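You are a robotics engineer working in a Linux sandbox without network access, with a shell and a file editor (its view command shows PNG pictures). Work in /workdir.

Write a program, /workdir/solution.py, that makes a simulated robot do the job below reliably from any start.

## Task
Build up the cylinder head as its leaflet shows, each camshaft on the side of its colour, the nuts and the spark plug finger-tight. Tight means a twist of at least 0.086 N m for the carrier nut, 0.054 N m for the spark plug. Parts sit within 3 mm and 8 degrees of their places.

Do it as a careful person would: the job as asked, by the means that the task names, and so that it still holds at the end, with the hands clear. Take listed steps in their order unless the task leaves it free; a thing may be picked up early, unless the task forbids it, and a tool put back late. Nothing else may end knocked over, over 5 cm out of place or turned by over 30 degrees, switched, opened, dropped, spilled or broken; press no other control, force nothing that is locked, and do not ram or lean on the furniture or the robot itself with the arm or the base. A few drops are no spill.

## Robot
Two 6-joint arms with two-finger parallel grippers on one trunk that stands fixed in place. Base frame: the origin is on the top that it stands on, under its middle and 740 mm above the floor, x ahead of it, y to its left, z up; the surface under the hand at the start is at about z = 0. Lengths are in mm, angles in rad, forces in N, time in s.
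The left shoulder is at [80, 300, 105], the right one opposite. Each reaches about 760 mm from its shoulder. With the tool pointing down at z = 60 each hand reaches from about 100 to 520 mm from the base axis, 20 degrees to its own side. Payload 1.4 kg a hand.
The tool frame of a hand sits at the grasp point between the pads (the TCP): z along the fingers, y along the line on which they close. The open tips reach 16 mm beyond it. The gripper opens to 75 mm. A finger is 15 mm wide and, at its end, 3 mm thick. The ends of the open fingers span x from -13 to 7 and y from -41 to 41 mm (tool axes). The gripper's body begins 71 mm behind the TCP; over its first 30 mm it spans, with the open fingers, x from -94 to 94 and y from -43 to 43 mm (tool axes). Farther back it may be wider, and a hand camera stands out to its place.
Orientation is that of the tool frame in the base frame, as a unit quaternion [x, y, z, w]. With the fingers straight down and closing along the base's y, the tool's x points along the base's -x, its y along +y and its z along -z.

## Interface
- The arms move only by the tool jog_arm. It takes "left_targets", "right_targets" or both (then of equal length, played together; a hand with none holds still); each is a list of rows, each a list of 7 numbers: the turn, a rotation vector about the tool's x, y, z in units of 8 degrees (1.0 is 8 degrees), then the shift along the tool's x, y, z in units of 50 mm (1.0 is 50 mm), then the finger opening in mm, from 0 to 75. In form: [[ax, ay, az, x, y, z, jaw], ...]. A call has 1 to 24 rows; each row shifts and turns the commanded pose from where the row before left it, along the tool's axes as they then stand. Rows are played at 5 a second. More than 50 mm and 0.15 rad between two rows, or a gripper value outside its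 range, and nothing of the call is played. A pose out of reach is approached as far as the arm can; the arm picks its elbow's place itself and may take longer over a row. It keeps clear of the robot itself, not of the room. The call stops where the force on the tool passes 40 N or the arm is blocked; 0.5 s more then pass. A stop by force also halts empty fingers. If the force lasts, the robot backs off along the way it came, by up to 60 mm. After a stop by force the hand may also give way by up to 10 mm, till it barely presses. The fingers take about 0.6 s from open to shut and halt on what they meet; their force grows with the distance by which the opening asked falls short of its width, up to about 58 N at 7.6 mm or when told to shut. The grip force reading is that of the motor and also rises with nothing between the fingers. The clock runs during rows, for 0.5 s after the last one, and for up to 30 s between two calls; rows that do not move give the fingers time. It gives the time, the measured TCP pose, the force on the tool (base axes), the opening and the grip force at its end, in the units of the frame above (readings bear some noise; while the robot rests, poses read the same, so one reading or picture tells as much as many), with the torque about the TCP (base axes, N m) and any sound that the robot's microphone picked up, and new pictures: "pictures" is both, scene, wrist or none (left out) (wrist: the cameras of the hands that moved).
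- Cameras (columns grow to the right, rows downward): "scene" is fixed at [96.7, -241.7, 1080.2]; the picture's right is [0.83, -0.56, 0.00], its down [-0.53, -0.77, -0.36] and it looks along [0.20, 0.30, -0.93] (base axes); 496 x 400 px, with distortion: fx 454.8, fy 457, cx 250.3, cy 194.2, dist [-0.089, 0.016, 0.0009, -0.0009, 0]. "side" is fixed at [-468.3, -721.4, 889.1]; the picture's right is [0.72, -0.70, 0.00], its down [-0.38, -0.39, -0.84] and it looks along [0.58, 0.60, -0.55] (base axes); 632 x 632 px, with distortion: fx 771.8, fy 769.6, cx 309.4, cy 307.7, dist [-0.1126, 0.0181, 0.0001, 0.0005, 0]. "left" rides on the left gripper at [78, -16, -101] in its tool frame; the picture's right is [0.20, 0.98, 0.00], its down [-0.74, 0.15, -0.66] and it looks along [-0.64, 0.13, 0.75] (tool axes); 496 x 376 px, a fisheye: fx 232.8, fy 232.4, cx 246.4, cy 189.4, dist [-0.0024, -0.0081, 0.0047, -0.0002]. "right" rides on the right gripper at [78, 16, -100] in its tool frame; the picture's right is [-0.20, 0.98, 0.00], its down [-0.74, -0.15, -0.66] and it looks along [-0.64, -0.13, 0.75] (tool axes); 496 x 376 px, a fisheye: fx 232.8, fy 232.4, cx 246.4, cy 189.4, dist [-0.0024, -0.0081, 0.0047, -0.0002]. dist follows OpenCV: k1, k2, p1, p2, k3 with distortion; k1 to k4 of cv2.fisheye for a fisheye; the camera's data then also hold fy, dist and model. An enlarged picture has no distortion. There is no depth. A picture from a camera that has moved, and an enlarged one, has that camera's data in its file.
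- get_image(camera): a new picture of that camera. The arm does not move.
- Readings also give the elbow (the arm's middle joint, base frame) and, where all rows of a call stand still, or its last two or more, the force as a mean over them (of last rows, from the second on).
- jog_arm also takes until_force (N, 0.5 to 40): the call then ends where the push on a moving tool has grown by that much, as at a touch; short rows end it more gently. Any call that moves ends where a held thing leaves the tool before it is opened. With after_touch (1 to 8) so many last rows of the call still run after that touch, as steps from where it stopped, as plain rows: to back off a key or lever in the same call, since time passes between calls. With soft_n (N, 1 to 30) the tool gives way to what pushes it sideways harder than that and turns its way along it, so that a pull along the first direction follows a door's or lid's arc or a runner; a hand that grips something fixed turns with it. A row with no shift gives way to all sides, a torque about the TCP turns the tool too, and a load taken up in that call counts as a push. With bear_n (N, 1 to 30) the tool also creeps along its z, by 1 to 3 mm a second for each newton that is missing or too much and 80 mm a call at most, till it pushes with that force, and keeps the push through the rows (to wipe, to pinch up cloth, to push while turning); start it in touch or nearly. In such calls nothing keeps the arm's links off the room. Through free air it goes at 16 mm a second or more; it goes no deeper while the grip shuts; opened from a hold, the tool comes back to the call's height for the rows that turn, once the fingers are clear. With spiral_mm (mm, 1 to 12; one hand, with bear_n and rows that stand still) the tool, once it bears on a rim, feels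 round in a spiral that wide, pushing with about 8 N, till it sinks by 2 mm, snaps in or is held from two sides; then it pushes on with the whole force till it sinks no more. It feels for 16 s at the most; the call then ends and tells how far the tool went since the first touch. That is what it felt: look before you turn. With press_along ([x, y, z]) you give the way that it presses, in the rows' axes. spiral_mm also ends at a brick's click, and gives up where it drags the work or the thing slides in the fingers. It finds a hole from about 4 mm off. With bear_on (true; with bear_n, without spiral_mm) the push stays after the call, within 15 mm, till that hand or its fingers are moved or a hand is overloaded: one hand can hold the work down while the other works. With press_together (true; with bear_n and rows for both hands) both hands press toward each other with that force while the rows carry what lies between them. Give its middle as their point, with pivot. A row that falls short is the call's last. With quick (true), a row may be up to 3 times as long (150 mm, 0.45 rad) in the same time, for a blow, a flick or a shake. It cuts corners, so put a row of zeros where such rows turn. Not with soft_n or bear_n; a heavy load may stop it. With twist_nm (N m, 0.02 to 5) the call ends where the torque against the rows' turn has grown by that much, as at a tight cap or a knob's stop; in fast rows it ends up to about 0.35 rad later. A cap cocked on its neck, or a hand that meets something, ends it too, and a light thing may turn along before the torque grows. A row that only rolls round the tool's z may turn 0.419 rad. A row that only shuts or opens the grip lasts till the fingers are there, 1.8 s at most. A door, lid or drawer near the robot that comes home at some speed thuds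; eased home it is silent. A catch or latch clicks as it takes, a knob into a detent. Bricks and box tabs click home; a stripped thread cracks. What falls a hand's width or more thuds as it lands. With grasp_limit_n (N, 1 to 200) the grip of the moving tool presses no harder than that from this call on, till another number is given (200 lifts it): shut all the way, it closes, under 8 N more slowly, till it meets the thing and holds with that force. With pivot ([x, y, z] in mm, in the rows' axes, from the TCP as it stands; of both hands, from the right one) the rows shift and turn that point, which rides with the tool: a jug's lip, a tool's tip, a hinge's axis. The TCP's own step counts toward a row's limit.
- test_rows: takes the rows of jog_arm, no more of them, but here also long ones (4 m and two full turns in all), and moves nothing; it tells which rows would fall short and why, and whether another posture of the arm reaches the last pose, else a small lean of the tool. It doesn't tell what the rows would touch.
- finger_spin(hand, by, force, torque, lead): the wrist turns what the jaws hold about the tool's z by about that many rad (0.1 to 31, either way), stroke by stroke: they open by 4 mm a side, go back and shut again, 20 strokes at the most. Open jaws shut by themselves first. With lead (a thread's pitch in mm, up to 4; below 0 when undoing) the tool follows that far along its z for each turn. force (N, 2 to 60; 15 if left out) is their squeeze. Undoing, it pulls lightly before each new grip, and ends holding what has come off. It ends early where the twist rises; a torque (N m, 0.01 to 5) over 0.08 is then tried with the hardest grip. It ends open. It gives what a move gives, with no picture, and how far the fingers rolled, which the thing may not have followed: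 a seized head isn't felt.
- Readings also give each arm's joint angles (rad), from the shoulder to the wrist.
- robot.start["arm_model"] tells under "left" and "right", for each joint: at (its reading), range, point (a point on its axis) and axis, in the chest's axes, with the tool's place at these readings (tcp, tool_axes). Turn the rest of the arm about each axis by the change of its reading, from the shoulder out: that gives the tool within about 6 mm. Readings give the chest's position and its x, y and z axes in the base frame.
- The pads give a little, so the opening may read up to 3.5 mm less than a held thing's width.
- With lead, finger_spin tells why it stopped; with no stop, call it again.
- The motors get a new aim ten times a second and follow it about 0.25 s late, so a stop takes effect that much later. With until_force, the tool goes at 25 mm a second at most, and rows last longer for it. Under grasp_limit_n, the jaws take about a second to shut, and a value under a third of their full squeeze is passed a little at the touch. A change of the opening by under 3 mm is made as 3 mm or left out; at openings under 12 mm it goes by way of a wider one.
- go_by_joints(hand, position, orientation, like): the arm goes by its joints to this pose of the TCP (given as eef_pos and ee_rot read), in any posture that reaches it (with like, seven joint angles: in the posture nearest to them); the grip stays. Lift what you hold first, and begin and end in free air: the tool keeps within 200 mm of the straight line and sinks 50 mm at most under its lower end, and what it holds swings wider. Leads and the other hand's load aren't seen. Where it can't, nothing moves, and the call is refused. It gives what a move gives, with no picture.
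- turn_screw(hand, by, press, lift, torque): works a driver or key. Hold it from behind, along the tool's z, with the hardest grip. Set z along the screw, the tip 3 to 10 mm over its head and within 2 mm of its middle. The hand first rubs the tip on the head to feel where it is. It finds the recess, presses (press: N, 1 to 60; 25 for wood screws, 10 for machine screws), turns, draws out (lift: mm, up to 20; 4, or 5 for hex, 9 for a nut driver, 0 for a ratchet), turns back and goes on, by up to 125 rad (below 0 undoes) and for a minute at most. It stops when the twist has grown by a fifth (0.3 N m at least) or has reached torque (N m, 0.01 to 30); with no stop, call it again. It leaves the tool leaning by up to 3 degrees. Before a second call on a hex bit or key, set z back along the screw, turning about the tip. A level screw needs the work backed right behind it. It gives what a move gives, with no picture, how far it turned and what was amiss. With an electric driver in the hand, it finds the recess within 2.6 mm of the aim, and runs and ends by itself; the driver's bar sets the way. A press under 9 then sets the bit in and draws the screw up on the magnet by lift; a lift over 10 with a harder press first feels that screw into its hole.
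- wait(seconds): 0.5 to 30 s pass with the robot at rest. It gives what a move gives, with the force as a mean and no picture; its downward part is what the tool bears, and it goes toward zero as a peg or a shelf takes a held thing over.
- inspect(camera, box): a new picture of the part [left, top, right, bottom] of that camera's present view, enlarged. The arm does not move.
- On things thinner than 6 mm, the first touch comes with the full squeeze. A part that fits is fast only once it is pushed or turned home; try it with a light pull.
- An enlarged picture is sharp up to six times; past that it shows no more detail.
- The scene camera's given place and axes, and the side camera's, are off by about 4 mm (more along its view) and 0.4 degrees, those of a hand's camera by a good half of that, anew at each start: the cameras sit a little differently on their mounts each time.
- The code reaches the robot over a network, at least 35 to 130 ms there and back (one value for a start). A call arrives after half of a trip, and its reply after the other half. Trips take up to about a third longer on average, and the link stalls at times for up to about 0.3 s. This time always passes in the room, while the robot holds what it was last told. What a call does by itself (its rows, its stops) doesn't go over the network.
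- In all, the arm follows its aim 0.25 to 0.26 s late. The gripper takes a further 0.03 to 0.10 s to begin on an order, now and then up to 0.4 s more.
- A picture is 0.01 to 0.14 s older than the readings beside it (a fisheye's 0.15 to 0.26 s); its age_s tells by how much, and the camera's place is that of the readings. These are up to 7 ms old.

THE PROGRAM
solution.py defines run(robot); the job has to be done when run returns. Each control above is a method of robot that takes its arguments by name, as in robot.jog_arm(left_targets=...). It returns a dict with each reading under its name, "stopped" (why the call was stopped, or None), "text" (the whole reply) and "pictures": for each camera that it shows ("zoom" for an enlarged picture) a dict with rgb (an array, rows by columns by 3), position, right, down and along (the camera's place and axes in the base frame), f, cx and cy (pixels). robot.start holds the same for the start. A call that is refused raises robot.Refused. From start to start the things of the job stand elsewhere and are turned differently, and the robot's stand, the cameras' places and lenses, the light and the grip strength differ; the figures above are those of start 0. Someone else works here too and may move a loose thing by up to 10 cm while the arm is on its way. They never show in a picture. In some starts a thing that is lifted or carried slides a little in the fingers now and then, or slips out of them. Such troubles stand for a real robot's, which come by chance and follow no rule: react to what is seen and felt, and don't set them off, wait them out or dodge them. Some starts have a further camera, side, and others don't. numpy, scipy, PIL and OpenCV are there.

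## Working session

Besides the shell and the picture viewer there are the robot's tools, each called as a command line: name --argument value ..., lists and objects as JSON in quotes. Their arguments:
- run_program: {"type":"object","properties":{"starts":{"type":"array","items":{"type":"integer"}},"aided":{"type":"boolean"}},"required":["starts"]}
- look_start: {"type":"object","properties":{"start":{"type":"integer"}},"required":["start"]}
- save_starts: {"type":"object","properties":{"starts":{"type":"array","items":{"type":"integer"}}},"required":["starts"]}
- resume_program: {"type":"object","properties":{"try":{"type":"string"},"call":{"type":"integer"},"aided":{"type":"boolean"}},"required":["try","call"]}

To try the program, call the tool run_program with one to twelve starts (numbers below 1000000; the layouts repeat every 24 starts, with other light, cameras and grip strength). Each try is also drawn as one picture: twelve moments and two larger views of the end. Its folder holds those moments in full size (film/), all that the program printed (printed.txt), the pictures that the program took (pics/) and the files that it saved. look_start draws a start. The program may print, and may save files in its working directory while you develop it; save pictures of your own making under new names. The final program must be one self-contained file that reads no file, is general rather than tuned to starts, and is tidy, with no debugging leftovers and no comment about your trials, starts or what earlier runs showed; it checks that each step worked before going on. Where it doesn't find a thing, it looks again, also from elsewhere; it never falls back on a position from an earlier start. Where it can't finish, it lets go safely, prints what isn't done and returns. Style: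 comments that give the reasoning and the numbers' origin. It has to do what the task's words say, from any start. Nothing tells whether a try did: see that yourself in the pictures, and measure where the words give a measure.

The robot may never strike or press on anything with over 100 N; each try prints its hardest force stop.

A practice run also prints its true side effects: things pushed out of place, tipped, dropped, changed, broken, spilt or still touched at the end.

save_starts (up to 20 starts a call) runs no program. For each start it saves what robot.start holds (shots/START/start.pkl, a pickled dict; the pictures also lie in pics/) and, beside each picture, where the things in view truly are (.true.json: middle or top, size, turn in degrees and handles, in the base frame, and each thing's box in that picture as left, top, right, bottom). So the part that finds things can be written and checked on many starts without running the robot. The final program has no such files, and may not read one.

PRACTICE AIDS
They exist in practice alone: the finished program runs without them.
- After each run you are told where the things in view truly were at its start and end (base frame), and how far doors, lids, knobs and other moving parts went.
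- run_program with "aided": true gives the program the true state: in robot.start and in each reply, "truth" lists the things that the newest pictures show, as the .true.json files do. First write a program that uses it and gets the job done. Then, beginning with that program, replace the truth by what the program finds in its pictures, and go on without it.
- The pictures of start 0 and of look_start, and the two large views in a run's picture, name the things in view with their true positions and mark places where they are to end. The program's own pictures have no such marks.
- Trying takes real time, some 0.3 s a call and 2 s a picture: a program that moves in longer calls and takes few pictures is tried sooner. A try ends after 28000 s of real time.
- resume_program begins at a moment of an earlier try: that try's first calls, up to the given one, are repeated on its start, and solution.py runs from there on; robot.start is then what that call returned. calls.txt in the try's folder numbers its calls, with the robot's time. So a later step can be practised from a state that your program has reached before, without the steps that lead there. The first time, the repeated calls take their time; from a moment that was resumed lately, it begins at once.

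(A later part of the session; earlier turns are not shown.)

```bash
cd /workdir; cat src/30_view.py src/40_arm.py
```

```text
# ---------------------------------------------------------------------------
# Pictures, and fitting shapes to their edges.
# ---------------------------------------------------------------------------
def camera_pose(picture):
    axes = np.array([picture["right"], picture["down"], picture["along"]], float).T
    u, _, vt = np.linalg.svd(axes)
    return pose(u @ vt, picture["position"])


class View:
    """An enlarged picture (a pinhole view) and the best known pose of its camera."""
    DIRECTIONS = 12

    def __init__(self, picture, camera, screens=()):
        self.rgb = np.asarray(picture["rgb"])
        self.f = float(picture["f"])
        self.centre = np.array([picture["cx"], picture["cy"]], float)
        self.size = np.array(self.rgb.shape[1::-1])
        self.camera = camera
        self.screens = list(screens)          # (shape, pose) of what may stand in the way
        # The root evens out the contrast of edges in shadow and in light.
        tone = cv2.GaussianBlur(np.sqrt(self.rgb.astype(np.float32) * 255), (0, 0), 0.7)
        self.gx = cv2.Scharr(tone, cv2.CV_32F, 1, 0, scale=1 / 32)
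        self.gy = cv2.Scharr(tone, cv2.CV_32F, 0, 1, scale=1 / 32)
        self._maps = {}

    def masked(self, shrink, wanted):
        """A smaller view without screens, which has edges only where the table is wanted and not hidden."""
        size = self.size // shrink
        cx, cy = (self.centre + 0.5) / shrink - 0.5
        rgb = cv2.resize(self.rgb[:shrink * size[1], :shrink * size[0]], size, interpolation=cv2.INTER_AREA)
        view = View({"rgb": rgb, "f": self.f / shrink, "cx": cx, "cy": cy}, self.camera)
        pixels = np.stack(np.meshgrid(*[(np.arange(64) + 0.5) * n / 64 for n in size]), axis=-1)
        points = view.on_plane(pixels.reshape(-1, 2), PLATE_TOP + 4)
        shown = (self.unhidden(points) & wanted(points)).reshape(64, 64).astype(np.uint8)
        view.mask = cv2.resize(cv2.dilate(shown, np.ones((3, 3))), size, interpolation=cv2.INTER_NEAREST)
        view.gx, view.gy = view.gx * view.mask[..., None], view.gy * view.mask[..., None]
        return view

    def project(self, points):
        local = apply(inv(self.camera), points)
        return self.centre + self.f * local[..., :2] / np.maximum(local[..., 2:], 1e-3)

    def inside(self, pixels, margin=2):
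        return ((pixels >= margin) & (pixels <= self.size - 1 - margin)).all(axis=-1)

    def ray(self, pixels):
        xy = (np.asarray(pixels, float) - self.centre) / self.f
        return unit(np.concatenate([xy, np.ones_like(xy[..., :1])], axis=-1)) @ self.camera[:3, :3].T

    def on_plane(self, pixels, z):
        eye, ray = self.camera[:3, 3], self.ray(pixels)
        return eye + ray * (z - eye[2]) / np.minimum(ray[..., 2:], -1e-3)

    def scale(self, point):
        """Pixels to the millimetre at a point."""
        return self.f / max(apply(inv(self.camera), point)[2], 1e-3)

    def colours(self, points, measure):
        """A measure of the colour at each of some points; 0 outside the picture."""
        pixels = self.project(np.reshape(points, (1, -1, 3))).astype(np.float32)
        return measure(cv2.remap(self.rgb, pixels, None, cv2.INTER_LINEAR)[0])

    def unhidden(self, points):
        return unhidden(self.screens, self.camera[:3, 3], points)

    def outline(self, shape, T):
        """A shape's visible edge samples: own points, pixels, and normals in the picture."""
        points, tangents = shape.edges(apply(inv(T), self.camera[:3, 3]))
        world = apply(T, points)
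        pixels = self.project(world)
        along = unit(self.project(world + 0.1 * tangents @ T[:3, :3].T) - pixels)
        keep = self.inside(pixels)
        keep[keep] = self.unhidden(world[keep])
        return points[keep], pixels[keep], along[keep, ::-1] * (1, -1)

    def _slopes(self, pixels):
        flat = pixels.reshape(len(pixels), -1, 2).astype(np.float32)
        return [cv2.remap(g, flat, None, cv2.INTER_LINEAR).reshape(*pixels.shape[:-1], 3)
                for g in (self.gx, self.gy)]

    def nearest_edges(self, pixels, normals, reach):
        """For each sample the offset of the best edge along its normal, and its strength (0..1)."""
        steps = np.arange(-reach - 0.5, reach + 0.75, 0.5)
        tangents = normals[:, ::-1] * (-1, 1)
        grid = (pixels[:, None, None] + steps[:, None, None] * normals[:, None, None]
                + np.array([-1.5, 0, 1.5])[:, None] * tangents[:, None, None])
        gx, gy = (g.mean(axis=2) for g in self._slopes(grid))
        across = norm(gx * normals[:, None, :1] + gy * normals[:, None, 1:])
        along = norm(gx * tangents[:, None, :1] + gy * tangents[:, None, 1:])
        before, at, after = across[:, :-2], across[:, 1:-1], across[:, 2:]
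        # An edge counts by how far its slope across outweighs twice its slope along;
        # the grain of the pictures reaches about 2.
        clear = np.maximum(at - 2 * along[:, 1:-1] - 1.5, 0)
        strength = np.where((at >= before) & (at > after), clear / (clear + 4), 0)
        best = np.argmax(strength * np.exp(-0.5 * (steps[1:-1] / (0.7 * reach)) ** 2), axis=1)
        i = np.arange(len(best)), best
        bend = np.minimum(before[i] - 2 * at[i] + after[i], -1e-6)
        return steps[1:-1][best] + np.clip(0.25 * (before[i] - after[i]) / bend, -0.5, 0.5), strength[i]

    def support(self, shape, T, within=0.3):
        """The share of a shape's visible samples with an edge within so many mm, and their count."""
        _, pixels, normals = self.outline(shape, T)
        if len(pixels) < 8:
            return 0.0, len(pixels)
        reach = max(1.0, round(2 * within * self.scale(T[:3, 3])) / 2)
        _, strength = self.nearest_edges(pixels, normals, reach)
        return float(np.minimum(strength / 0.4, 1).mean()), len(pixels)

    def edge_maps(self, spread):
        """For each direction, how much better an edge of it is near a pixel than is usual there."""
        if spread not in self._maps:
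            maps = []
            xx, xy, yy = ((a * b).sum(axis=2) for a, b in
                          ((self.gx, self.gx), (self.gx, self.gy), (self.gy, self.gy)))
            disc = cv2.getStructuringElement(cv2.MORPH_ELLIPSE, (2 * spread + 1,) * 2)
            for k in range(self.DIRECTIONS):
                c, s = math.cos(k * np.pi / self.DIRECTIONS), math.sin(k * np.pi / self.DIRECTIONS)
                across = np.maximum(c * c * xx + 2 * c * s * xy + s * s * yy, 0)
                clear = np.maximum(np.sqrt(across) - 2 * np.sqrt(np.maximum(xx + yy - across, 0)) - 1.5, 0)
                near = cv2.GaussianBlur(cv2.dilate(clear / (clear + 4), disc), (0, 0), 0.5 + spread / 2)
                maps.append(near - 0.7 * cv2.blur(near, (12 * spread + 9,) * 2))
            self._maps[spread] = np.array(maps)
        return self._maps[spread]

    def slide(self, shape, T, reach, spread):
        """How well the outline fits at each shift of up to reach pixels: an array, rows down."""
        _, pixels, normals = self.outline(shape, T)
        score = np.zeros((2 * reach + 1,) * 2, np.float32)
        maps = self.edge_maps(spread)
        kinds = np.round(np.arctan2(normals[:, 1], normals[:, 0]) * self.DIRECTIONS / np.pi).astype(int)
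        for (x, y), kind in zip(np.round(pixels).astype(int), kinds % self.DIRECTIONS):
            x0, y0 = max(x - reach, 0), max(y - reach, 0)
            part = maps[kind, y0:y + reach + 1, x0:x + reach + 1]
            x0, y0 = x0 - x + reach, y0 - y + reach
            score[y0:y0 + part.shape[0], x0:x0 + part.shape[1]] += part
        return score / max(len(pixels), 8)


def peaks(score, count, apart):
    """The best local maxima of a score map as (value, (x, y) from the map's middle)."""
    tops = np.argwhere(score >= cv2.dilate(score, np.ones((2 * apart + 1,) * 2, np.uint8)))
    values = score[tuple(tops.T)]
    return [(float(values[i]), tops[i, ::-1] - np.array(score.shape[::-1]) // 2)
            for i in np.argsort(-values)[:count]]


def doubt(T, spread, frame=None):
    """Covariance of a pose in its own axes, from three shifts and three turns in another frame's."""
    if frame is None:
        frame = pose(None, T[:3, 3])
    rel = inv(T) @ frame
    carry = np.zeros((6, 6))
    carry[:3, :3] = carry[3:, 3:] = rel[:3, :3]
    carry[:3, 3:] = np.cross(rel[:3, 3], rel[:3, :3].T).T
    return carry @ np.diag(np.square(spread)) @ carry.T


def fit(views, shape, T, covariance, reaches, start=None):
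    """Move a shape onto the edges in some views.

    T is where it is expected and covariance how far off that may be; reaches are the distances
    in mm over which edges are sought, round by round. Gives the pose and its information matrix
    from the pictures alone.
    """
    prior = np.linalg.inv(covariance)
    now = T if start is None else start
    information = np.zeros((6, 6))
    for reach in reaches:
        slopes, misses, weights, widths = [], [], [], []
        for view in views:
            points, pixels, normals = view.outline(shape, now)
            if len(points) < 6:
                continue
            in_pixels = max(1.5, round(2 * reach * view.scale(now[:3, 3])) / 2)
            miss, strength = view.nearest_edges(pixels, normals, in_pixels)
            to_camera = inv(view.camera) @ now
            local = apply(to_camera, points)
            pull = np.c_[normals, -(normals * local[:, :2]).sum(axis=1) / local[:, 2]]
            pull = (pull * view.f / local[:, 2:]) @ to_camera[:3, :3]
            slopes.append(np.c_[pull, np.cross(points, pull)])
            misses.append(miss)
            weights.append(strength)
            widths.append(np.full(len(miss), max(0.5, in_pixels / 4)))
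        if not slopes:
            break
        slopes, misses, weights, widths = map(np.concatenate, (slopes, misses, weights, widths))
        off, step = to_step(inv(T) @ now), np.zeros(6)
        for slack in (4, 2, 1, 1, 1):
            w = weights / (1 + ((misses - slopes @ step) / (slack * widths)) ** 2) ** 2 / (2 * widths) ** 2
            information = slopes.T @ (slopes * w[:, None])
            step = np.linalg.solve(information + prior, slopes.T @ (w * misses) - prior @ off)
        now = now @ from_step(step)
    return now, information


def search(view, shape, guesses, reach, covariance, anchor=(0, 0, 0), level=True, keep=4, fine=True):
    """Find a shape within reach (mm) of one of some poses: (support, pose, information), best first.

    The outline is slid over the picture and the best few places are fitted. With level the
    shape slides at its height, else square to the line of sight. anchor is its middle.
    """
    found, eye = [], view.camera[:3, 3]
    for T in guesses:
        middle = apply(T, anchor)
        scale = view.scale(middle)
        spread = int(np.clip(round(0.6 * scale), 1, 4))
        for value, offset in peaks(view.slide(shape, T, int(reach * scale) + 1, spread), keep, 2 * spread + 1):
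            pixel = view.project(middle) + offset
            moved = view.on_plane(pixel, middle[2]) if level else eye + view.ray(pixel) * norm(middle - eye)
            found.append((value, shift(*(moved - middle)) @ T, max(1.0, 2.5 / scale)))
    results = []
    for _, T, wide in sorted(found, key=lambda f: -f[0])[:keep]:
        reaches = wide * np.array([2, 1.5, 1, 0.6, 0.4, 0.3] if fine else [1.5, 1, 0.6])
        T, information = fit([view], shape, T, covariance(T), reaches)
        results.append((view.support(shape, T)[0], T, information))
    return sorted(results, key=lambda r: -r[0])


def raw_pixels(lens, local):
    """Where points in a camera's frame lie in its plain, distorted picture."""
    off_axis, k = norm(local[..., :2])[..., None] + 1e-9, lens["dist"]
    if lens["model"] == "fisheye":
        a = np.arctan2(off_axis, local[..., 2:])
        radius = a * (1 + k[0] * a ** 2 + k[1] * a ** 4 + k[2] * a ** 6 + k[3] * a ** 8)
    else:
        a = np.minimum(off_axis / np.maximum(local[..., 2:], 1e-3), 1.2)
        radius = a * (1 + k[0] * a ** 2 + k[1] * a ** 4)
    return local[..., :2] / off_axis * radius * (lens["f"], lens["fy"]) + (lens["cx"], lens["cy"])


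def enlarge(robot, name, camera, point, radius):
    """An enlarged picture of a ball round a point, or None if little of it is in view."""
    lens = robot.start["pictures"][name]
    local = apply(inv(camera), point)
    across = turn_onto(EZ, unit(local))[:3, :2]
    rim = raw_pixels(lens, local + polygon(radius, 16) @ across.T)
    size = lens["rgb"].shape[1::-1]
    low, high = np.clip(rim.min(axis=0), 0, size), np.clip(rim.max(axis=0) + 1, 0, size)
    if local[2] <= 0 or (high - low < np.maximum(0.4 * np.ptp(rim, axis=0), 12)).any():
        return None
    return robot.inspect(camera=name, box=[int(v) for v in (*low, *high)])["pictures"]["zoom"]


def in_sight(robot, name, camera, points, margin):
    """Which points lie in a camera's plain picture, by a margin of pixels."""
    lens = robot.start["pictures"][name]
    local = apply(inv(camera), points)
    pixels, size = raw_pixels(lens, local), np.array(lens["rgb"].shape[1::-1])
    return (local[:, 2] > 0) & ((pixels > margin) & (pixels < size - margin)).all(axis=1)


# ---------------------------------------------------------------------------
# The arms. Joints, in this order: base, shoulder, elbow, wrist pitch, wrist
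# side, roll. Link lengths and ranges are those of robot.start["arm_model"].
# ---------------------------------------------------------------------------
JOINT_LOW = np.array([-2.58, -1.535, 0.40, -1.535, -1.535, -2.059])
JOINT_HIGH = np.array([2.58, 2.059, 3.054, 1.535, 1.535, 2.059])
SHOULDER_OUT, UPPER_ARM, WRIST_LINK = 20.0, 264.0, 74.0
FOREARM, FOREARM_BEND = math.hypot(60, 245), math.atan2(60, 245)
TCP_FROM_WRIST = np.array([44.0, 0.0, 166.3])
# A joint rests short of its command by its friction: half widths of that dead band (rad).
DEAD_BAND = np.array([12, 24, 21, 22, 22, 16]) * 1e-3
HOLD = 0.5                                        # share of it kept at rest, to keep the gears in mesh
JOINT_MARGIN = 0.05                               # leaves room for the command to lead the joint
STEP_NOISE = 2.0e-3                               # how exactly a joint can be stepped (rad)
# A link trails its motor by this share of the motor's lag, the base by its gears' play at most.
GIVE = np.array([0.7, 0.04, 0.04, 0.04, 0.15, 0.12])
MOST_GIVE = np.array([4, 10, 10, 10, 20, 20]) * 1e-3
SHOULDER_FLEX = 7.5e-3                            # further sag with the upper arm level (rad)


class Trouble(Exception):
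    """A step did not work as planned."""


def link_frames(q, base):
    """The frame after each joint, and last the tool's."""
    frames = [shift(*base) @ rot_z(q[0])]
    for step in (shift(SHOULDER_OUT) @ rot_y(q[1]), shift(z=UPPER_ARM) @ rot_y(q[2]),
                 shift(-60, 0, 245) @ rot_y(q[3]), shift(z=WRIST_LINK) @ rot_x(q[4]), rot_z(q[5]),
                 shift(*TCP_FROM_WRIST)):
        frames.append(frames[-1] @ step)
    return frames


def forward(q, base):
    return link_frames(q, base)[-1]


def inverse(T, base):
    """The joints for a tool pose, elbow up, or None where the arm is too short."""
    x, y, z = T[:3, 3] - T[:3, :3] @ TCP_FROM_WRIST - base
    turn = math.atan2(y, x)
    local = rot_z(-turn)[:3, :3] @ T[:3, :3]
    pitch = math.atan2(local[0, 2], local[2, 2]) % (2 * math.pi)
    out = math.hypot(x, y) - SHOULDER_OUT - WRIST_LINK * math.sin(pitch)
    up = z - WRIST_LINK * math.cos(pitch)
    c = (out * out + up * up - UPPER_ARM ** 2 - FOREARM ** 2) / (2 * UPPER_ARM * FOREARM)
    if abs(c) > 1:
        return None
    bend = math.acos(c)
    shoulder = math.atan2(out, up) - math.atan2(FOREARM * math.sin(bend), UPPER_ARM + FOREARM * c)
    elbow = bend + FOREARM_BEND
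    return np.array([turn, shoulder, elbow, pitch - shoulder - elbow,
                     -math.asin(np.clip(local[1, 2], -1, 1)), math.atan2(local[1, 0], local[1, 1])])


def jacobian(q, base, point):
    """Shift of a point of the tool, and the tool's turn, for each joint (base axes)."""
    frames = link_frames(q, base)
    axes = [F[:3, k] for F, k in zip(frames, (2, 1, 1, 1, 0, 2))]
    return np.array([np.r_[np.cross(a, point - F[:3, 3]), a] for F, a in zip(frames, axes)]).T


def as_row(step, jaw):
    return [*(step[3:] / (8 * DEG)).tolist(), *(step[:3] / 50).tolist(), float(jaw)]


def tool_down(point, yaw=0.0, lean=0.0):
    """A tool pose: the fingers point down and lean toward the direction yaw, away from the camera."""
    return shift(*point) @ rot_z(yaw) @ rot_y(np.pi - lean)


class Arm:
    """One arm: what it was told, what it reads, and where its hand truly is."""

    def __init__(self, robot, name):
        self.robot, self.name = robot, name
        start = robot.start
        self.base = np.r_[start["arm_model"][name]["point"][0][:2], start["chest position"][2]].round()
        self.offsets = np.zeros(6)                # true joint angles less the read ones
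        self.bias = np.eye(4)                     # what a picture says is left over, here and now
        self.calibrated = False
        self.centre, self.width = np.zeros(6), DEAD_BAND.copy()     # command less reading, at rest
        self.way = np.zeros(6)                    # the way each joint was last driven
        self.command = None                       # as joints; aim is the same as a pose
        self.read(start)
        self.command, self.aim, self.sure = self.q, forward(self.q, self.base), False
        self.jaw = min(self.gap, 75.0)
        self.mount = inv(forward(self.q, self.base)) @ camera_pose(start["pictures"][name])
        self.part, self.hold = None, None         # what it holds, and that part's pose in the tool frame

    def read(self, reply):
        angles = reply[self.name + "_joint angles"]
        side = -1 if self.name == "left" else 1
        q = np.array([side * angles[0], angles[1], angles[3], angles[4],
                      side * (angles[5] - np.pi / 2), side * angles[6]])
        # The angles are good to 0.6 mrad and the tool's place to 0.2 mm; both are made use of.
        T = forward(q, self.base)
        slopes = jacobian(q, self.base, T[:3, 3])[:3] * 0.6e-3
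        q += 0.6e-3 * slopes.T @ np.linalg.solve(slopes @ slopes.T + 0.2 ** 2 * np.eye(3),
                                                 reply[self.name + "_eef_pos"] - T[:3, 3])
        if self.command is not None:
            q -= np.clip(GIVE * (self.command - q), -MOST_GIVE, MOST_GIVE)
        self.q, self.gap, self.reply = q, reply[self.name + "_finger_gap"], reply

    # -- where the hand truly is -------------------------------------------------------------
    @staticmethod
    def sagged(q):
        return q + np.array([0, SHOULDER_FLEX * math.sin(q[1]), 0, 0, 0, 0])

    def pose_at(self, q):
        return self.bias @ forward(self.sagged(q) + self.offsets, self.base)

    @property
    def pose(self):
        return self.pose_at(self.q)

    def joints_for(self, T, margin=JOINT_MARGIN):
        """The readings at which the tool truly has this pose, or None if it is out of reach."""
        q = inverse(inv(self.bias) @ T, self.base)
        if q is None:
            return None
        q = 2 * q - self.sagged(q) - self.offsets
        return q if (q > JOINT_LOW + margin).all() and (q < JOINT_HIGH - margin).all() else None

    def reach(self, point):
        return math.hypot(point[0] - self.base[0], point[1] - self.base[1])

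    def around(self, azimuth, reach, z):
        return np.array([self.base[0] + reach * math.cos(azimuth), self.base[1] + reach * math.sin(azimuth), z])

    def azimuth(self, point):
        return math.atan2(point[1] - self.base[1], point[0] - self.base[0])

    # -- commands ----------------------------------------------------------------------------
    def anchor(self):
        """Make the command exactly known again. The hand must be in free air."""
        q = np.clip(self.q + self.centre, JOINT_LOW + 0.02, JOINT_HIGH - 0.02)
        T = forward(q, self.base)
        try:
            reply = self.robot.go_by_joints(hand=self.name, position=T[:3, 3].round(1).tolist(),
                                            orientation=Rotation.from_matrix(T[:3, :3]).as_quat().tolist(),
                                            like=list(self.reply[self.name + "_joint angles"]))
        except self.robot.Refused:
            return
        self.command, self.aim, self.sure = q, T, not reply["stopped"]
        self.read(reply)

    def rows(self, commands, jaws):
        """The rows for some joint commands, a long one split, and the commanded pose they end at."""
        rows, here, before = [], self.aim, self.command
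        for q, jaw in zip(commands, jaws):
            whole = to_step(inv(here) @ forward(q, self.base))
            n = int(max(norm(whole[:3]) / 45, norm(whole[3:]) / 0.14)) + 1
            for k in range(1, n + 1):
                step = to_step(inv(here) @ forward(before + (q - before) * k / n, self.base))
                # The robot rounds each row to 0.1 mm; so must this account, or it would drift.
                step = np.r_[step[:3].round(1), step[3:].round(4)]
                rows.append(as_row(step, jaw))
                here = here @ from_step(step)
            before = q
        return rows, here

    def allowed(self, path):
        """Whether the robot, which keeps clear of itself, would let the arm pass through these joints."""
        marks = path[::-(len(path) // 24 + 1)][::-1]
        poses = [self.aim] + [forward(q + self.centre, self.base) for q in marks]
        rows = [as_row(to_step(inv(A) @ B), self.jaw) for A, B in zip(poses, poses[1:])]
        return "every row" in self.robot.test_rows(**{self.name + "_targets": rows})["text"]

    def play(self, commands, jaws=None):
        """Play joint commands, a row each."""
        commands = [np.clip(q, JOINT_LOW + 0.004, JOINT_HIGH - 0.004) for q in commands]
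        jaws = jaws or [self.jaw] * len(commands)
        rows, self.aim = self.rows(commands, jaws)
        self.command, self.jaw = commands[-1], jaws[-1]
        for k in range(0, len(rows), 24):
            reply = self.robot.jog_arm(**{self.name + "_targets": rows[k:k + 24]})
            self.read(reply)
            if reply["stopped"] or "out of reach" in reply["text"]:
                self.lose_count(reply)
                if reply["stopped"] or k + 24 < len(rows):
                    raise Trouble(f"the {self.name} arm was stopped: {reply['stopped'] or 'out of reach'}")

    def lose_count(self, reply):
        """After a stop or a row that fell short, the command is only known to be near the reading."""
        self.command, self.sure = None, False
        self.read(reply)
        self.command = self.q + (0 if reply["stopped"] else self.centre + HOLD * self.way * self.width)
        self.aim = forward(self.command, self.base)

    def leading(self, path):
        """Commands that lead each joint along a path by its dead band, and the last ways driven."""
        commands, driven, before = [], np.zeros(6), self.q
        for q in path:
            moves = np.abs(q - before) > 7e-4
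            driven = np.where(moves, np.sign(q - before), driven)
            before = np.where(moves, q, before)
            commands.append(q + self.centre + np.where(driven, driven, HOLD * self.way) * self.width)
        return commands, driven

    def follow(self, path, free=True, jaw=None):
        """Move through joint angles, a row each, the jaws first. In free air the dead bands are learnt."""
        before, waiting = self.q, []
        if jaw is not None:
            self.jaw, waiting = jaw, [self.command] * 2
        commands, driven = self.leading(path)
        self.way = np.where(driven, driven, self.way)
        # Three more rows let the arm arrive; then the lead is eased, or the joints would creep on.
        self.play(waiting + commands + commands[-1:] * 2 + [path[-1] + self.centre + HOLD * self.way * self.width])
        if free and self.sure:
            moved = np.abs(self.q - before) > 1.5e-3
            # A joint that stuck needs a little more than it was given.
            short = np.where(moved, np.clip(path[-1] - self.q, -0.03, 0.03), driven * 2.5e-3) * (driven != 0)
            self.centre += np.where(moved, 0.4, 0.7) * short
            self.width = np.clip(self.width + 0.25 * driven * short, 0.6 * DEAD_BAND, 1.6 * DEAD_BAND)

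    def line(self, goal, step=12.0, start=None):
        """Joint readings along a straight line to a true pose, easing out; None if out of reach."""
        start = self.pose if start is None else start
        whole = to_step(inv(start) @ goal)
        n = int(max(norm(whole[:3]) / step, norm(whole[3:]) / (step / 150))) + 1
        shares = [k / n for k in range(1, n)] + ([1 - 0.3 / n] if n > 1 else []) + [1]
        path = [self.joints_for(start @ from_step(whole * share), 0.02) for share in shares]
        return None if any(q is None for q in path) else path

    def move(self, goal, step=12.0, free=True):
        path = self.line(goal, step)
        if path is None:
            raise Trouble(f"the {self.name} arm cannot reach along a line")
        self.follow(path, free)

    def error(self, goal, point):
        """What a point of the tool (tool frame) and the tool's turn lack of a pose, in base axes."""
        now = self.pose
        return np.r_[apply(goal, point) - apply(now, point), to_step(goal @ inv(now))[3:]]

    def correction(self, goal, point, limits):
        """The joint step that best makes up an error.

        Each joint that is moved lands a little off, so only those are moved that are worth it:
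        in the end just the wrist, whose levers are short.
        """
        lack = self.error(goal, point) / limits
        slopes = jacobian(self.q + self.offsets, self.base, apply(self.pose, point)) / limits[:, None]
        best = np.inf, None
        for count in range(1, 7):
            for joints in map(list, itertools.combinations(range(6), count)):
                step = np.zeros(6)
                step[joints] = np.linalg.lstsq(slopes[:, joints], lack, rcond=None)[0]
                cost = norm(lack - slopes @ step) ** 2 + ((STEP_NOISE * slopes[:, joints]) ** 2).sum()
                if cost < best[0] and (np.abs(self.q + step - (JOINT_LOW + JOINT_HIGH) / 2)
                                       < (JOINT_HIGH - JOINT_LOW) / 2 - 0.02).all():
                    best = cost, step
        if best[1] is None:
            raise Trouble(f"the {self.name} arm is at a joint's limit")
        return best[1]

    def settle(self, goal, point, sideways, height, tilt=1.0 * DEG, turn=1.5 * DEG, tries=8):
        """Bring a point of the tool to where a pose has it. Tells whether that came within the limits."""
        limits = np.array([sideways, sideways, height, tilt, tilt, turn])
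        for _ in range(tries):
            lack = self.error(goal, point) / limits
            if max(norm(lack[:2]), abs(lack[2]), norm(lack[3:5]), abs(lack[5])) <= 1:
                return True
            self.follow([self.q + self.correction(goal, point, limits)])
        return False

    def grip(self, opening):
        self.play([self.command] * 2, [opening] * 2)

    def release(self, opening):
        """Open the jaws, but first command the middle of every dead band, so that the arm does not spring."""
        self.play([self.q + self.centre] * 4, [self.jaw] * 2 + [opening] * 2)

    # -- the camera --------------------------------------------------------------------------
    @property
    def camera(self):
        return self.pose @ self.mount

    def look(self, point, radius):
        """An enlarged view of a ball round a point."""
        picture = enlarge(self.robot, self.name, self.camera, point, radius)
        if picture is None:
            raise Trouble(f"the {self.name} hand's camera does not face what it is to look at")
        return View(picture, self.camera, self.screens())

    def screens(self):
        """The hand, and what it holds."""
        held = [(self.part.shape, self.pose @ self.hold)] if self.part else []
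        return [(hand_shape(round(self.gap)), self.pose)] + held
```

```bash
cd /workdir; cat src/45_space.py src/50_calibrate.py src/55_kinds.py src/60_survey.py
```

```text
# ---------------------------------------------------------------------------
# Keeping clear of things, and ways through the free space.
# ---------------------------------------------------------------------------
class Thing:
    """A shape at a pose."""

    def __init__(self, shape, T):
        self.shape, self.pose = shape, T


class Space:
    """What a hand has to keep clear of: things as clouds of points, big plain ones as solids."""
    ENOUGH = 20.0                                 # clearances are not worked out beyond this

    def __init__(self, things, blocks):
        self.cloud = np.vstack([apply(t.pose, t.shape.skin) for t in things])
        self.blocks = blocks

    def near(self, point, radius=330.0):
        part = Space.__new__(Space)
        part.cloud, part.blocks = self.cloud[norm(self.cloud - point) < radius], self.blocks
        return part

    def clearance(self, solids, T):
        """The least distance from solids, given in the frame T, to anything but the table."""
        corners = np.vstack([solid.corners for solid in solids])
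        world = apply(T, corners)
        least = min([self.ENOUGH] + [block.distance(world).min() for block in self.blocks])
        points = self.cloud[self.cloud[:, 2] > world[:, 2].min() - least]
        points = apply(inv(T), points)
        points = points[((points > corners.min(axis=0) - least) & (points < corners.max(axis=0) + least)).all(axis=1)]
        for solid in solids:
            close = points[((points > solid.low - least) & (points < solid.high + least)).all(axis=1)]
            if len(close):
                least = min(least, solid.distance(close).min())
        return least


def hand_solids(arm, gap):
    return hand_shape(round(gap)).solids + [camera_solid(arm.name)]


def lowest(solids, T):
    return min(apply(T, solid.corners)[:, 2].min() for solid in solids)


def moving_solids(arm):
    """The hand and what it holds, in the tool frame."""
    solids = hand_solids(arm, max(arm.gap, arm.jaw))
    if arm.part:
        solids = solids + [Solid(apply(arm.hold, arm.part.shape.corners))]
    return solids


def lifted(arm, T, rise, farthest=np.inf):
    """Joints for a pose raised by so much, with the tool leaning outward as far as the reach demands.

    Close to the arm's foot the hand also moves out as it rises, or it would meet the shoulder.
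    """
    azimuth, reach = arm.azimuth(T[:3, 3]), arm.reach(T[:3, 3])
    reach += np.clip(np.clip(reach, 230, farthest) - reach, -1.5 * rise, 1.5 * rise)
    T = pose(T[:3, :3], arm.around(azimuth, reach, T[2, 3] + rise))
    place = shift(*T[:3, 3]) @ rot_z(azimuth)
    for lean in np.arange(0, 70, 4) * DEG:
        q = arm.joints_for(place @ rot_y(-lean) @ inv(place) @ T)
        if q is not None:
            return q
    return None


def joint_line(arm, a, b, step):
    """Rows from one set of joints to another, so that the tool goes at most step mm in each."""
    marks = [forward(a + (b - a) * k / 4, arm.base) for k in range(5)]
    steps = np.array([to_step(inv(A) @ B) for A, B in zip(marks, marks[1:])])
    n = int(4 * max(norm(steps[:, :3]).max() / step, norm(steps[:, 3:]).max() / (step / 280))) + 1
    return [a + (b - a) * k / n for k in range(1, n + 1)]


def route(arm, goal, space):
    """Rows of joints to goal: up, across and down, no higher than it takes to pass over everything."""
    solids = moving_solids(arm)

    def room(q):
        T = arm.pose_at(q)
        return min(space.clearance(solids, T), lowest(solids, T))

    ends = [(q, arm.pose_at(q)) for q in (arm.q, goal)]
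    # The arm trails a quick move by up to a centimetre; near its ends it goes slowly.
    needs = [min(8.0, room(q) - 1.0) for q, _ in ends]
    for farthest, height in itertools.product((np.inf, 380), (0, 45, 75, 110, 150, 190, 230)):
        tops = [q if lowest(solids, T) >= height else lifted(arm, T, height - lowest(solids, T), farthest)
                for q, T in ends]
        if any(q is None for q in tops):
            continue
        legs = ((arm.q, tops[0], needs[0]), (tops[0], tops[1], 14.0), (tops[1], goal, needs[1]))
        if all(room(q) >= need for a, b, need in legs for q in joint_line(arm, a, b, 16.0)):
            rows = []
            for (a, b, _), step in zip(legs, (24.0, 36.0, 20.0)):
                if np.abs(b - a).max() > 1e-4:
                    leg = joint_line(arm, a, b, step)
                    last = leg[-2] if len(leg) > 1 else a
                    rows += leg[:-1] + [0.3 * last + 0.7 * b, b]
            if arm.allowed(rows or [goal]):
                return rows or [goal]
    raise Trouble(f"the {arm.name} arm has no clear way")


# ---------------------------------------------------------------------------
# Calibration. The hand and its camera lie some degrees off the readings, as
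# if each joint's zero were off; views of the head tell by how much.
# ---------------------------------------------------------------------------
OFFSET_SPREAD = np.array([8, 10, 10, 20, 40, 60]) * 1e-3
HEAD_MIDDLE = (0, 0, 75)


def find_mount(arm):
    """Place the camera in the tool frame by how it sees its own open fingers."""
    view = arm.look(apply(arm.pose, (0, 0, 2)), 58)
    view.screens = []
    found = search(view, hand_shape(round(arm.gap)), [arm.pose], 6,
                   lambda T: doubt(T, [3, 3, 3, 1e-4, 1e-4, 1e-4]), (0, 0, 10), level=False)
    support, T, _ = found[0]
    if support > 0.6:
        arm.mount = inv(T) @ arm.camera
    return support > 0.6


def solve_offsets(arm, sightings, head, head_spread):
    """Fit an arm's offsets to (link angles, head in the tool frame) pairs; gives the head's pose too."""
    # A single view is good to about 0.4 mm and 0.1 degree, the joints' play included.
    noise = np.array([0.4, 0.4, 0.4, 0.002, 0.002, 0.002])

    def placed(x):
        return head @ shift(x[6], x[7]) @ rot_z(x[8])

    def misses(x):
        return np.concatenate([to_step(inv(forward(links + x[:6], arm.base)) @ placed(x) @ inv(seen)) / noise
                               for links, seen in sightings] + [x / spread])

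    spread = np.r_[OFFSET_SPREAD, head_spread]
    x = least_squares(misses, np.r_[arm.offsets, 0, 0, 0], x_scale=spread, loss="soft_l1", f_scale=2.0).x
    arm.offsets = x[:6]
    return placed(x)


# ---------------------------------------------------------------------------
# The kinds of parts: how each can lie, how it can be held, how it is seated.
# ---------------------------------------------------------------------------
SPINS = [rot_z(k * 15 * DEG) for k in range(24)]
ANY_SPIN = [(0.0, T) for T in SPINS]
# Far off, the fingers have to lean outward; close to the arm's foot, inward.
PITCHES = (0.1, 0.25, 0.4, 0.55, 0.7, 0.85, -0.1, -0.3, -0.45, -0.6, -0.75)
UPSIDE_DOWN, ON_ITS_SIDE = rot_y(np.pi), rot_y(np.pi / 2)


class Grasp:
    """The tool's pose in a part's frame, the width it closes on, and how much less it is liked."""

    def __init__(self, T, width, cost=0.0):
        self.pose, self.width, self.cost = T, width, cost


def pinch(floor, pitch):
    """A pinch across y, the fingers pitched toward x, their lowest corner at the height floor."""
    return tool_down((0, 0, floor + BLADE_FRONT * abs(math.sin(pitch))), 0, pitch) @ shift(z=-TIP_Z)


def upright_grasps(floor, width):
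    return [Grasp(pinch(floor, pitch), width, 3 * (pitch - 0.2) ** 2) for pitch in PITCHES]


def camshaft_grasps():
    """Pinches of a lobe, from any side of it and with the camera toward either end."""
    grasps = []
    for roll in np.arange(-15, 15) * 12 * DEG:
        # The jaws meet the base circle, or on one side the nose.
        nose = -LOBE_RISE * math.sin(roll)
        low, high = min(-LOBE_BASE, nose - LOBE_NOSE), max(LOBE_BASE, nose + LOBE_NOSE)
        floor = -7.0 if high - low < 2 * LOBE_BASE + 0.1 else min(-7.0, LOBE_RISE * math.cos(roll) - 3.5)
        for y, side, pitch in itertools.product((VALVE_Y, -VALVE_Y), SIGNS, (0.0, 0.2, 0.4)):
            T = rot_y(roll) @ shift((low + high) / 2, y) @ rot_z(side * np.pi / 2) @ pinch(floor, pitch)
            # The lobe nearer the sprocket is nearer the centre of mass.
            grasps.append(Grasp(T, high - low, pitch + (y < 0) * 1.5 + (high - low - 2 * LOBE_BASE) / 5))
    return grasps


class Kind:
    """What all parts of a kind share.

    shape and outline are a fine and a quick model; least is the share of their edges that a
    picture must bear out (shiny steel shows fewer of them); turns leave a part as it was; seatings are
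    the (cost, turn) with which it may sit in its seat; entry is how far above that seat it
    first meets the head; thread is (how far it screws down, its pitch).
    """

    def __init__(self, name, count, shape, outline, least, middle, grasps=(), turns=(np.eye(4),), seatings=(),
                 entry=0.0, thread=None):
        self.name, self.count, self.shape, self.outline, self.least = name, count, shape, outline, least
        self.middle, self.radius = np.array(middle, float), norm(shape.corners - middle).max()
        self.grasps, self.turns, self.seatings, self.entry, self.thread = grasps, turns, seatings, entry, thread
        self.long = self.radius > 50
        self.rests, self.falls = [], []

    def rest(self, turn=np.eye(4), period=0, raised=0.0, fallen=False):
        """Add a way to lie, which looks the same again after period degrees about the vertical."""
        corners = apply(turn, self.shape.corners)
        x, y, _ = apply(turn, self.middle)
        (self.falls if fallen else self.rests).append(
            (shift(-x, -y, raised - corners[:, 2].min()) @ turn, period * DEG))
        return self


TAPPET = Kind("tappet", 4, tappet_shape(1.5), tappet_shape(2.5), 0.5, (0, 0, 11), upright_grasps(14.0, 26.0),
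              SPINS, ANY_SPIN, 17.5).rest()
PLUG = Kind("spark plug", 1, plug_shape(1.5), plug_shape(2.5), 0.42, (0, 0, 36), upright_grasps(47.0, 10.6),
            SPINS, ANY_SPIN, 10.8, (6.0, 1.0)).rest(raised=11.0)
DOWEL = Kind("dowel", 2, dowel_shape(1.0), dowel_shape(1.5), 0.6, (0, 0, 12), upright_grasps(13.5, 10.0),
             SPINS, ANY_SPIN, 11.0).rest()
CARRIER = Kind("carrier", 2, carrier_shape(2.0), carrier_shape(4.0), 0.6, (0, 0, 9), upright_grasps(4.0, 18.0),
               SPINS[::12], ANY_SPIN[::12], 31.0).rest(period=180)
NUT = Kind("nut", 4, nut_shape(1.0), nut_shape(1.5), 0.5, (0, 0, 5.5), upright_grasps(3.2, 12.8),
           SPINS[::4], ANY_SPIN, 13.0, (8.1, 1.25)).rest(period=60)
# Rolled over, a camshaft is set in as near to upright as the hand can turn it, and taken again.
CAMSHAFT = Kind("camshaft", 2, camshaft_shape(2.0), camshaft_shape(4.0, any_roll=True), 0.38, (0, 8, 0), camshaft_grasps(),
                seatings=[(8.0 * (k != 0) + 1.5 * abs(k), rot_y(k * 12 * DEG)) for k in range(-10, 11)], entry=13.0)
CAMSHAFT.rest(rot_x(6.6 * DEG), period=360).rest(period=360, raised=8.5)
CAMSHAFT_ANY_ROLL = camshaft_shape(2.0, any_roll=True)
RACK = Kind("camshaft rest", 1, rack_shape(3.0), rack_shape(5.0), 0.55, (0, 0, 10)).rest(period=180)
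STAND = Kind("plug stand", 1, stand_shape(2.0), stand_shape(4.0), 0.55, (0, 0, 12)).rest(period=180)
KINDS = (CAMSHAFT, RACK, CARRIER, STAND, PLUG, TAPPET, NUT, DOWEL)         # the largest first


class Part(Thing):
    def __init__(self, kind, T, support=1.0, colour=None):
        super().__init__(kind.shape, T)
        self.kind, self.support, self.colour = kind, support, colour
        self.seated = self.tight = False
        self.tries = self.misses = 0              # how often it was gone for, and did not go in

    @property
    def middle(self):
        return apply(self.pose, self.kind.middle)


# ---------------------------------------------------------------------------
# Finding things.
# ---------------------------------------------------------------------------
HEAD = head_shape()
# The head is bolted to its bench, so the bench's fittings are given in the head's frame: the
# bench top, the gearbox kit's mat, and the feet of the two leaflets, which lean back by 30 degrees.
BENCH_LOW, BENCH_HIGH = np.array([-400, -460]), np.array([330, 315])
MAT = (-158, -900), (128, -313)
LEAFLETS = ((198, -230), (360, 205)), ((198, -900), (360, -375))


def on_bench(head, points, margin=0.0):
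    """Whether points are over the free bench top or the head's plate, at least margin inside."""
    xy = apply(inv(head), points)[..., :2]
    free = np.minimum(xy - BENCH_LOW, BENCH_HIGH - xy).min(axis=-1) > margin
    for low, high in (MAT, *LEAFLETS, ((-68, -60), (68, 60))):
        free &= np.maximum(low - xy, xy - high).max(axis=-1) > margin
    return free


def bench_shape():
    s = Shape(10.0)
    for (x0, y0), (x1, y1) in LEAFLETS:
        s.solids.append(Solid([(x, y, z) for y in (y0, y1) for x, z in ((x0, 0), (x1 - 7, 270), (x1, 0))]))
    s.box((*MAT[0], 0), (*MAT[1], 55))
    s.box((-60, -640, 0), (60, -480, 200))        # the gearbox shaft that stands on the mat
    return s


BENCH = bench_shape()


class FixedCamera:
    def __init__(self, robot, name):
        self.robot, self.name = robot, name
        self.camera = camera_pose(robot.start["pictures"][name])

    def look(self, point, radius):
        picture = enlarge(self.robot, self.name, self.camera, point, radius)
        return picture and View(picture, self.camera)


def grid(xs, ys, z=0.0):
    return np.stack([*np.meshgrid(xs, ys, indexing="ij"), np.full((len(xs), len(ys)), z)], axis=-1)


def blueness(rgb):
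    """From -1 for pure red to 1 for pure blue; the 30 quiets the grain in the dark."""
    rgb = np.asarray(rgb, float)
    return (rgb[..., 2] - rgb[..., 0]) / (rgb[..., 2] + rgb[..., 0] + 30)


def redness(rgb):
    """Red against green, for the wood has nearly as little blue in it as red paint has."""
    rgb = np.asarray(rgb, float)
    return (rgb[..., 0] - rgb[..., 1]) / (rgb[..., 0] + rgb[..., 1] + 30)


def yellowness(rgb):
    rgb = np.asarray(rgb, float)
    return (rgb[..., 1] - rgb[..., 2]) / (rgb[..., 1] + rgb[..., 2] + 30)


# Where a part is coloured, and for each colour its measure and the least that this has to be.
PAINT = {CAMSHAFT: ([(x, y, z) for y, radius in ((-3, 5), (3, 5), (73, 19)) for x, z in polygon(radius, 12)],
                    (("blue", blueness, 0.12), ("red", redness, 0.22))),
         DOWEL: ([(x, y, z) for z in (6, 12, 18) for x, y in polygon(2.5, 6)], (("brass", yellowness, 0.2),))}


def colour_of(view, kind, T):
    """The colour that a part has in a view, if it is one that its kind comes in."""
    marks, colours = PAINT[kind]
    marks = apply(T, marks)
    marks = marks[view.inside(view.project(marks))]
    for colour, measure, least in colours:
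        if len(marks): log("  paint", kind.name, T[:3, 3].round(), colour, np.percentile(view.colours(marks, measure), 60))  # DEV
        if len(marks) and (view.colours(marks, measure) > least).mean() > 0.4:
            return colour
    return None


def blue_places(eye):
    """Where within the arms' reach a camera sees something like the head's blue base plate."""
    picture = eye.robot.get_image(camera=eye.name)["pictures"][eye.name]
    points = grid(np.arange(100, 701, 5), np.arange(-750, 751, 5), PLATE_TOP)
    pixels = raw_pixels(picture, apply(inv(eye.camera), points)).astype(np.float32)
    blue = np.clip(blueness(cv2.remap(picture["rgb"], pixels, None, cv2.INTER_LINEAR)) - 0.15, 0, 0.15)
    # Only the plate's border shows: between squares of about 195 and 115 mm.
    score = cv2.boxFilter(blue, -1, (39, 39), normalize=False) - cv2.boxFilter(blue, -1, (23, 23), normalize=False)
    middle = np.array(score.shape) // 2
    return [points[tuple(middle + offset[::-1])]
            for value, offset in peaks(cv2.GaussianBlur(score, (0, 0), 3).astype(np.float32), 3, 20) if value > 1]


def label_balance(view, head):
    """Above 0 where the label on the head's +x side is the bluer one."""
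    return sum(a * view.colours(apply(head, grid(a * np.arange(61, 70, 2), np.arange(-22, 23, 4), DECK_TOP)),
                                blueness).mean() for a in SIGNS)


def spot_head(eye):
    """The head's pose as one camera sees it, or None."""
    for place in blue_places(eye):
        view = eye.look(place + (0, 0, 50), 190)
        if view is None:
            continue
        guesses = [shift(*place[:2]) @ rot_z(a * DEG) for a in range(-88, 92, 4)]
        support, head, _ = search(view, HEAD, guesses, 70, lambda T: doubt(T, [15, 15, 0.1, 0.002, 0.002, 0.06]),
                                  HEAD_MIDDLE)[0]
        log("head", eye.name, support, head[:2, 3], heading(head) / DEG, label_balance(view, head))  # DEV
        if support > 0.45:
            return head if label_balance(view, head) > 0 else head @ rot_z(np.pi)
    return None


def tiles(eye, points, radius):
    """Middles of as few enlarged pictures of this radius as show all of some points that are in view."""
    lens = eye.robot.start["pictures"][eye.name]
    points = points[in_sight(eye.robot, eye.name, eye.camera, points, 4)]
    local = apply(inv(eye.camera), points)
    pixels = raw_pixels(lens, local)
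    # The pictures overlap, so that a thing on a border is whole in one of them.
    spans = 0.85 * radius * lens["f"] / norm(local)
    covers = np.abs(pixels[:, None] - pixels).max(axis=2, initial=0) < spans[:, None]
    left, middles = np.ones(len(points), bool), []
    while left.any():
        # Points that few pictures can show count for more, or they would be left for pictures of their own.
        best = np.argmax(covers[:, left] @ (1.0 / covers[:, left].sum(axis=0)) ** 2)
        middles.append(points[best])
        left &= ~covers[best]
    return middles


def lying_doubt(T, kind, sideways, height, tilt, turn):
    """Covariance of a part that lies somewhere, turning about its middle."""
    return doubt(T, [sideways, sideways, height, tilt, tilt, turn], shift(*apply(T, kind.middle)))


def likely_poses(view, kind, rests):
    """Poses at which a part, lying in one of some ways, fits a masked view best, the best first."""
    found = []
    # Within about 5 degrees of a line of sight a thing looks the same, so a template is slid no farther.
    cells = np.ceil(view.size / view.f / (0.3 if kind.long else 0.18)).astype(int)
    span = view.size / cells
    for cell in itertools.product(*map(range, cells)):
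        pixel = (np.array(cell) + 0.5) * span
        (x0, y0), (x1, y1) = (pixel - span / 2).astype(int), (pixel + span / 2).astype(int)
        if view.mask[y0:y1, x0:x1].mean() < 0.03:
            continue
        scale = view.scale(view.on_plane(pixel, 0))
        spread = int(np.clip(round(scale * (3.0 if kind.long else 0.8)), 1, 3))
        guesses = []
        for T, period in rests:
            headings = np.linspace(0, period, 1 + int(period * kind.radius * scale / (3 * spread)), endpoint=False)
            place = shift(*view.on_plane(pixel, apply(T, kind.middle)[2])[:2])
            guesses += [place @ rot_z(a) @ T for a in headings]
        scores = np.array([view.slide(kind.outline, T, int(span.max() / 2) + 2, spread) for T in guesses])
        for value, offset in peaks(scores.max(axis=0), 4, int(6 * scale) + 1):
            x, y = offset + scores.shape[1] // 2
            T = guesses[np.argmax(scores[:, y, x])]
            middle = apply(T, kind.middle)
            if value > 0.15:
                found.append((value, shift(*(view.on_plane(pixel + offset, middle[2]) - middle)) @ T))
    return [T for _, T in sorted(found, key=lambda f: -f[0])]


def sweep(view, kind, guesses, head):
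    """The parts of a kind that a view shows at or near some poses."""
    eye, parts, tried = view.camera[:3, 3], [], []
    for T in guesses:
        middle = apply(T, kind.middle)
        nearer = (eye - middle) * PLATE_TOP / (eye - middle)[2]
        if not kind.long and kind is not PLUG and np.abs(apply(inv(head), middle + nearer)[:2]).max() < PLATE_HALF:
            T, middle = shift(*nearer) @ T, middle + nearer         # it stands on the head's plate
        if len(tried) > 2 * kind.count + 3:
            break
        # What is made of the edges of a larger thing lies behind or inside that thing.
        if (not on_bench(head, middle) or any(norm(middle - other) < 6 for other in tried)
                or not kind.long and not view.unhidden(middle[None])[0]):
            continue
        tried.append(middle)
        loose = (6.0, 0.08) if kind is CAMSHAFT else (0.1, 0.002)
        T, _ = fit([view], kind.outline, T, lying_doubt(T, kind, 4, *loose, 0.15),
                   (5, 4, 3, 2, 1.5, 1) if kind.long else (1.5, 1, 0.7))
        support, count = view.support(kind.outline, T, 0.6)
        if support > kind.least and count > 0.55 * len(kind.outline.edges(apply(inv(T), eye))[0]):
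            parts.append(Part(kind, T, support, colour_of(view, kind, T) if kind in PAINT else None))
            parts[-1].share = count / len(kind.outline.edges(apply(inv(T), eye))[0])  # DEV
    return [part for part in parts if part.colour or kind not in PAINT]
```

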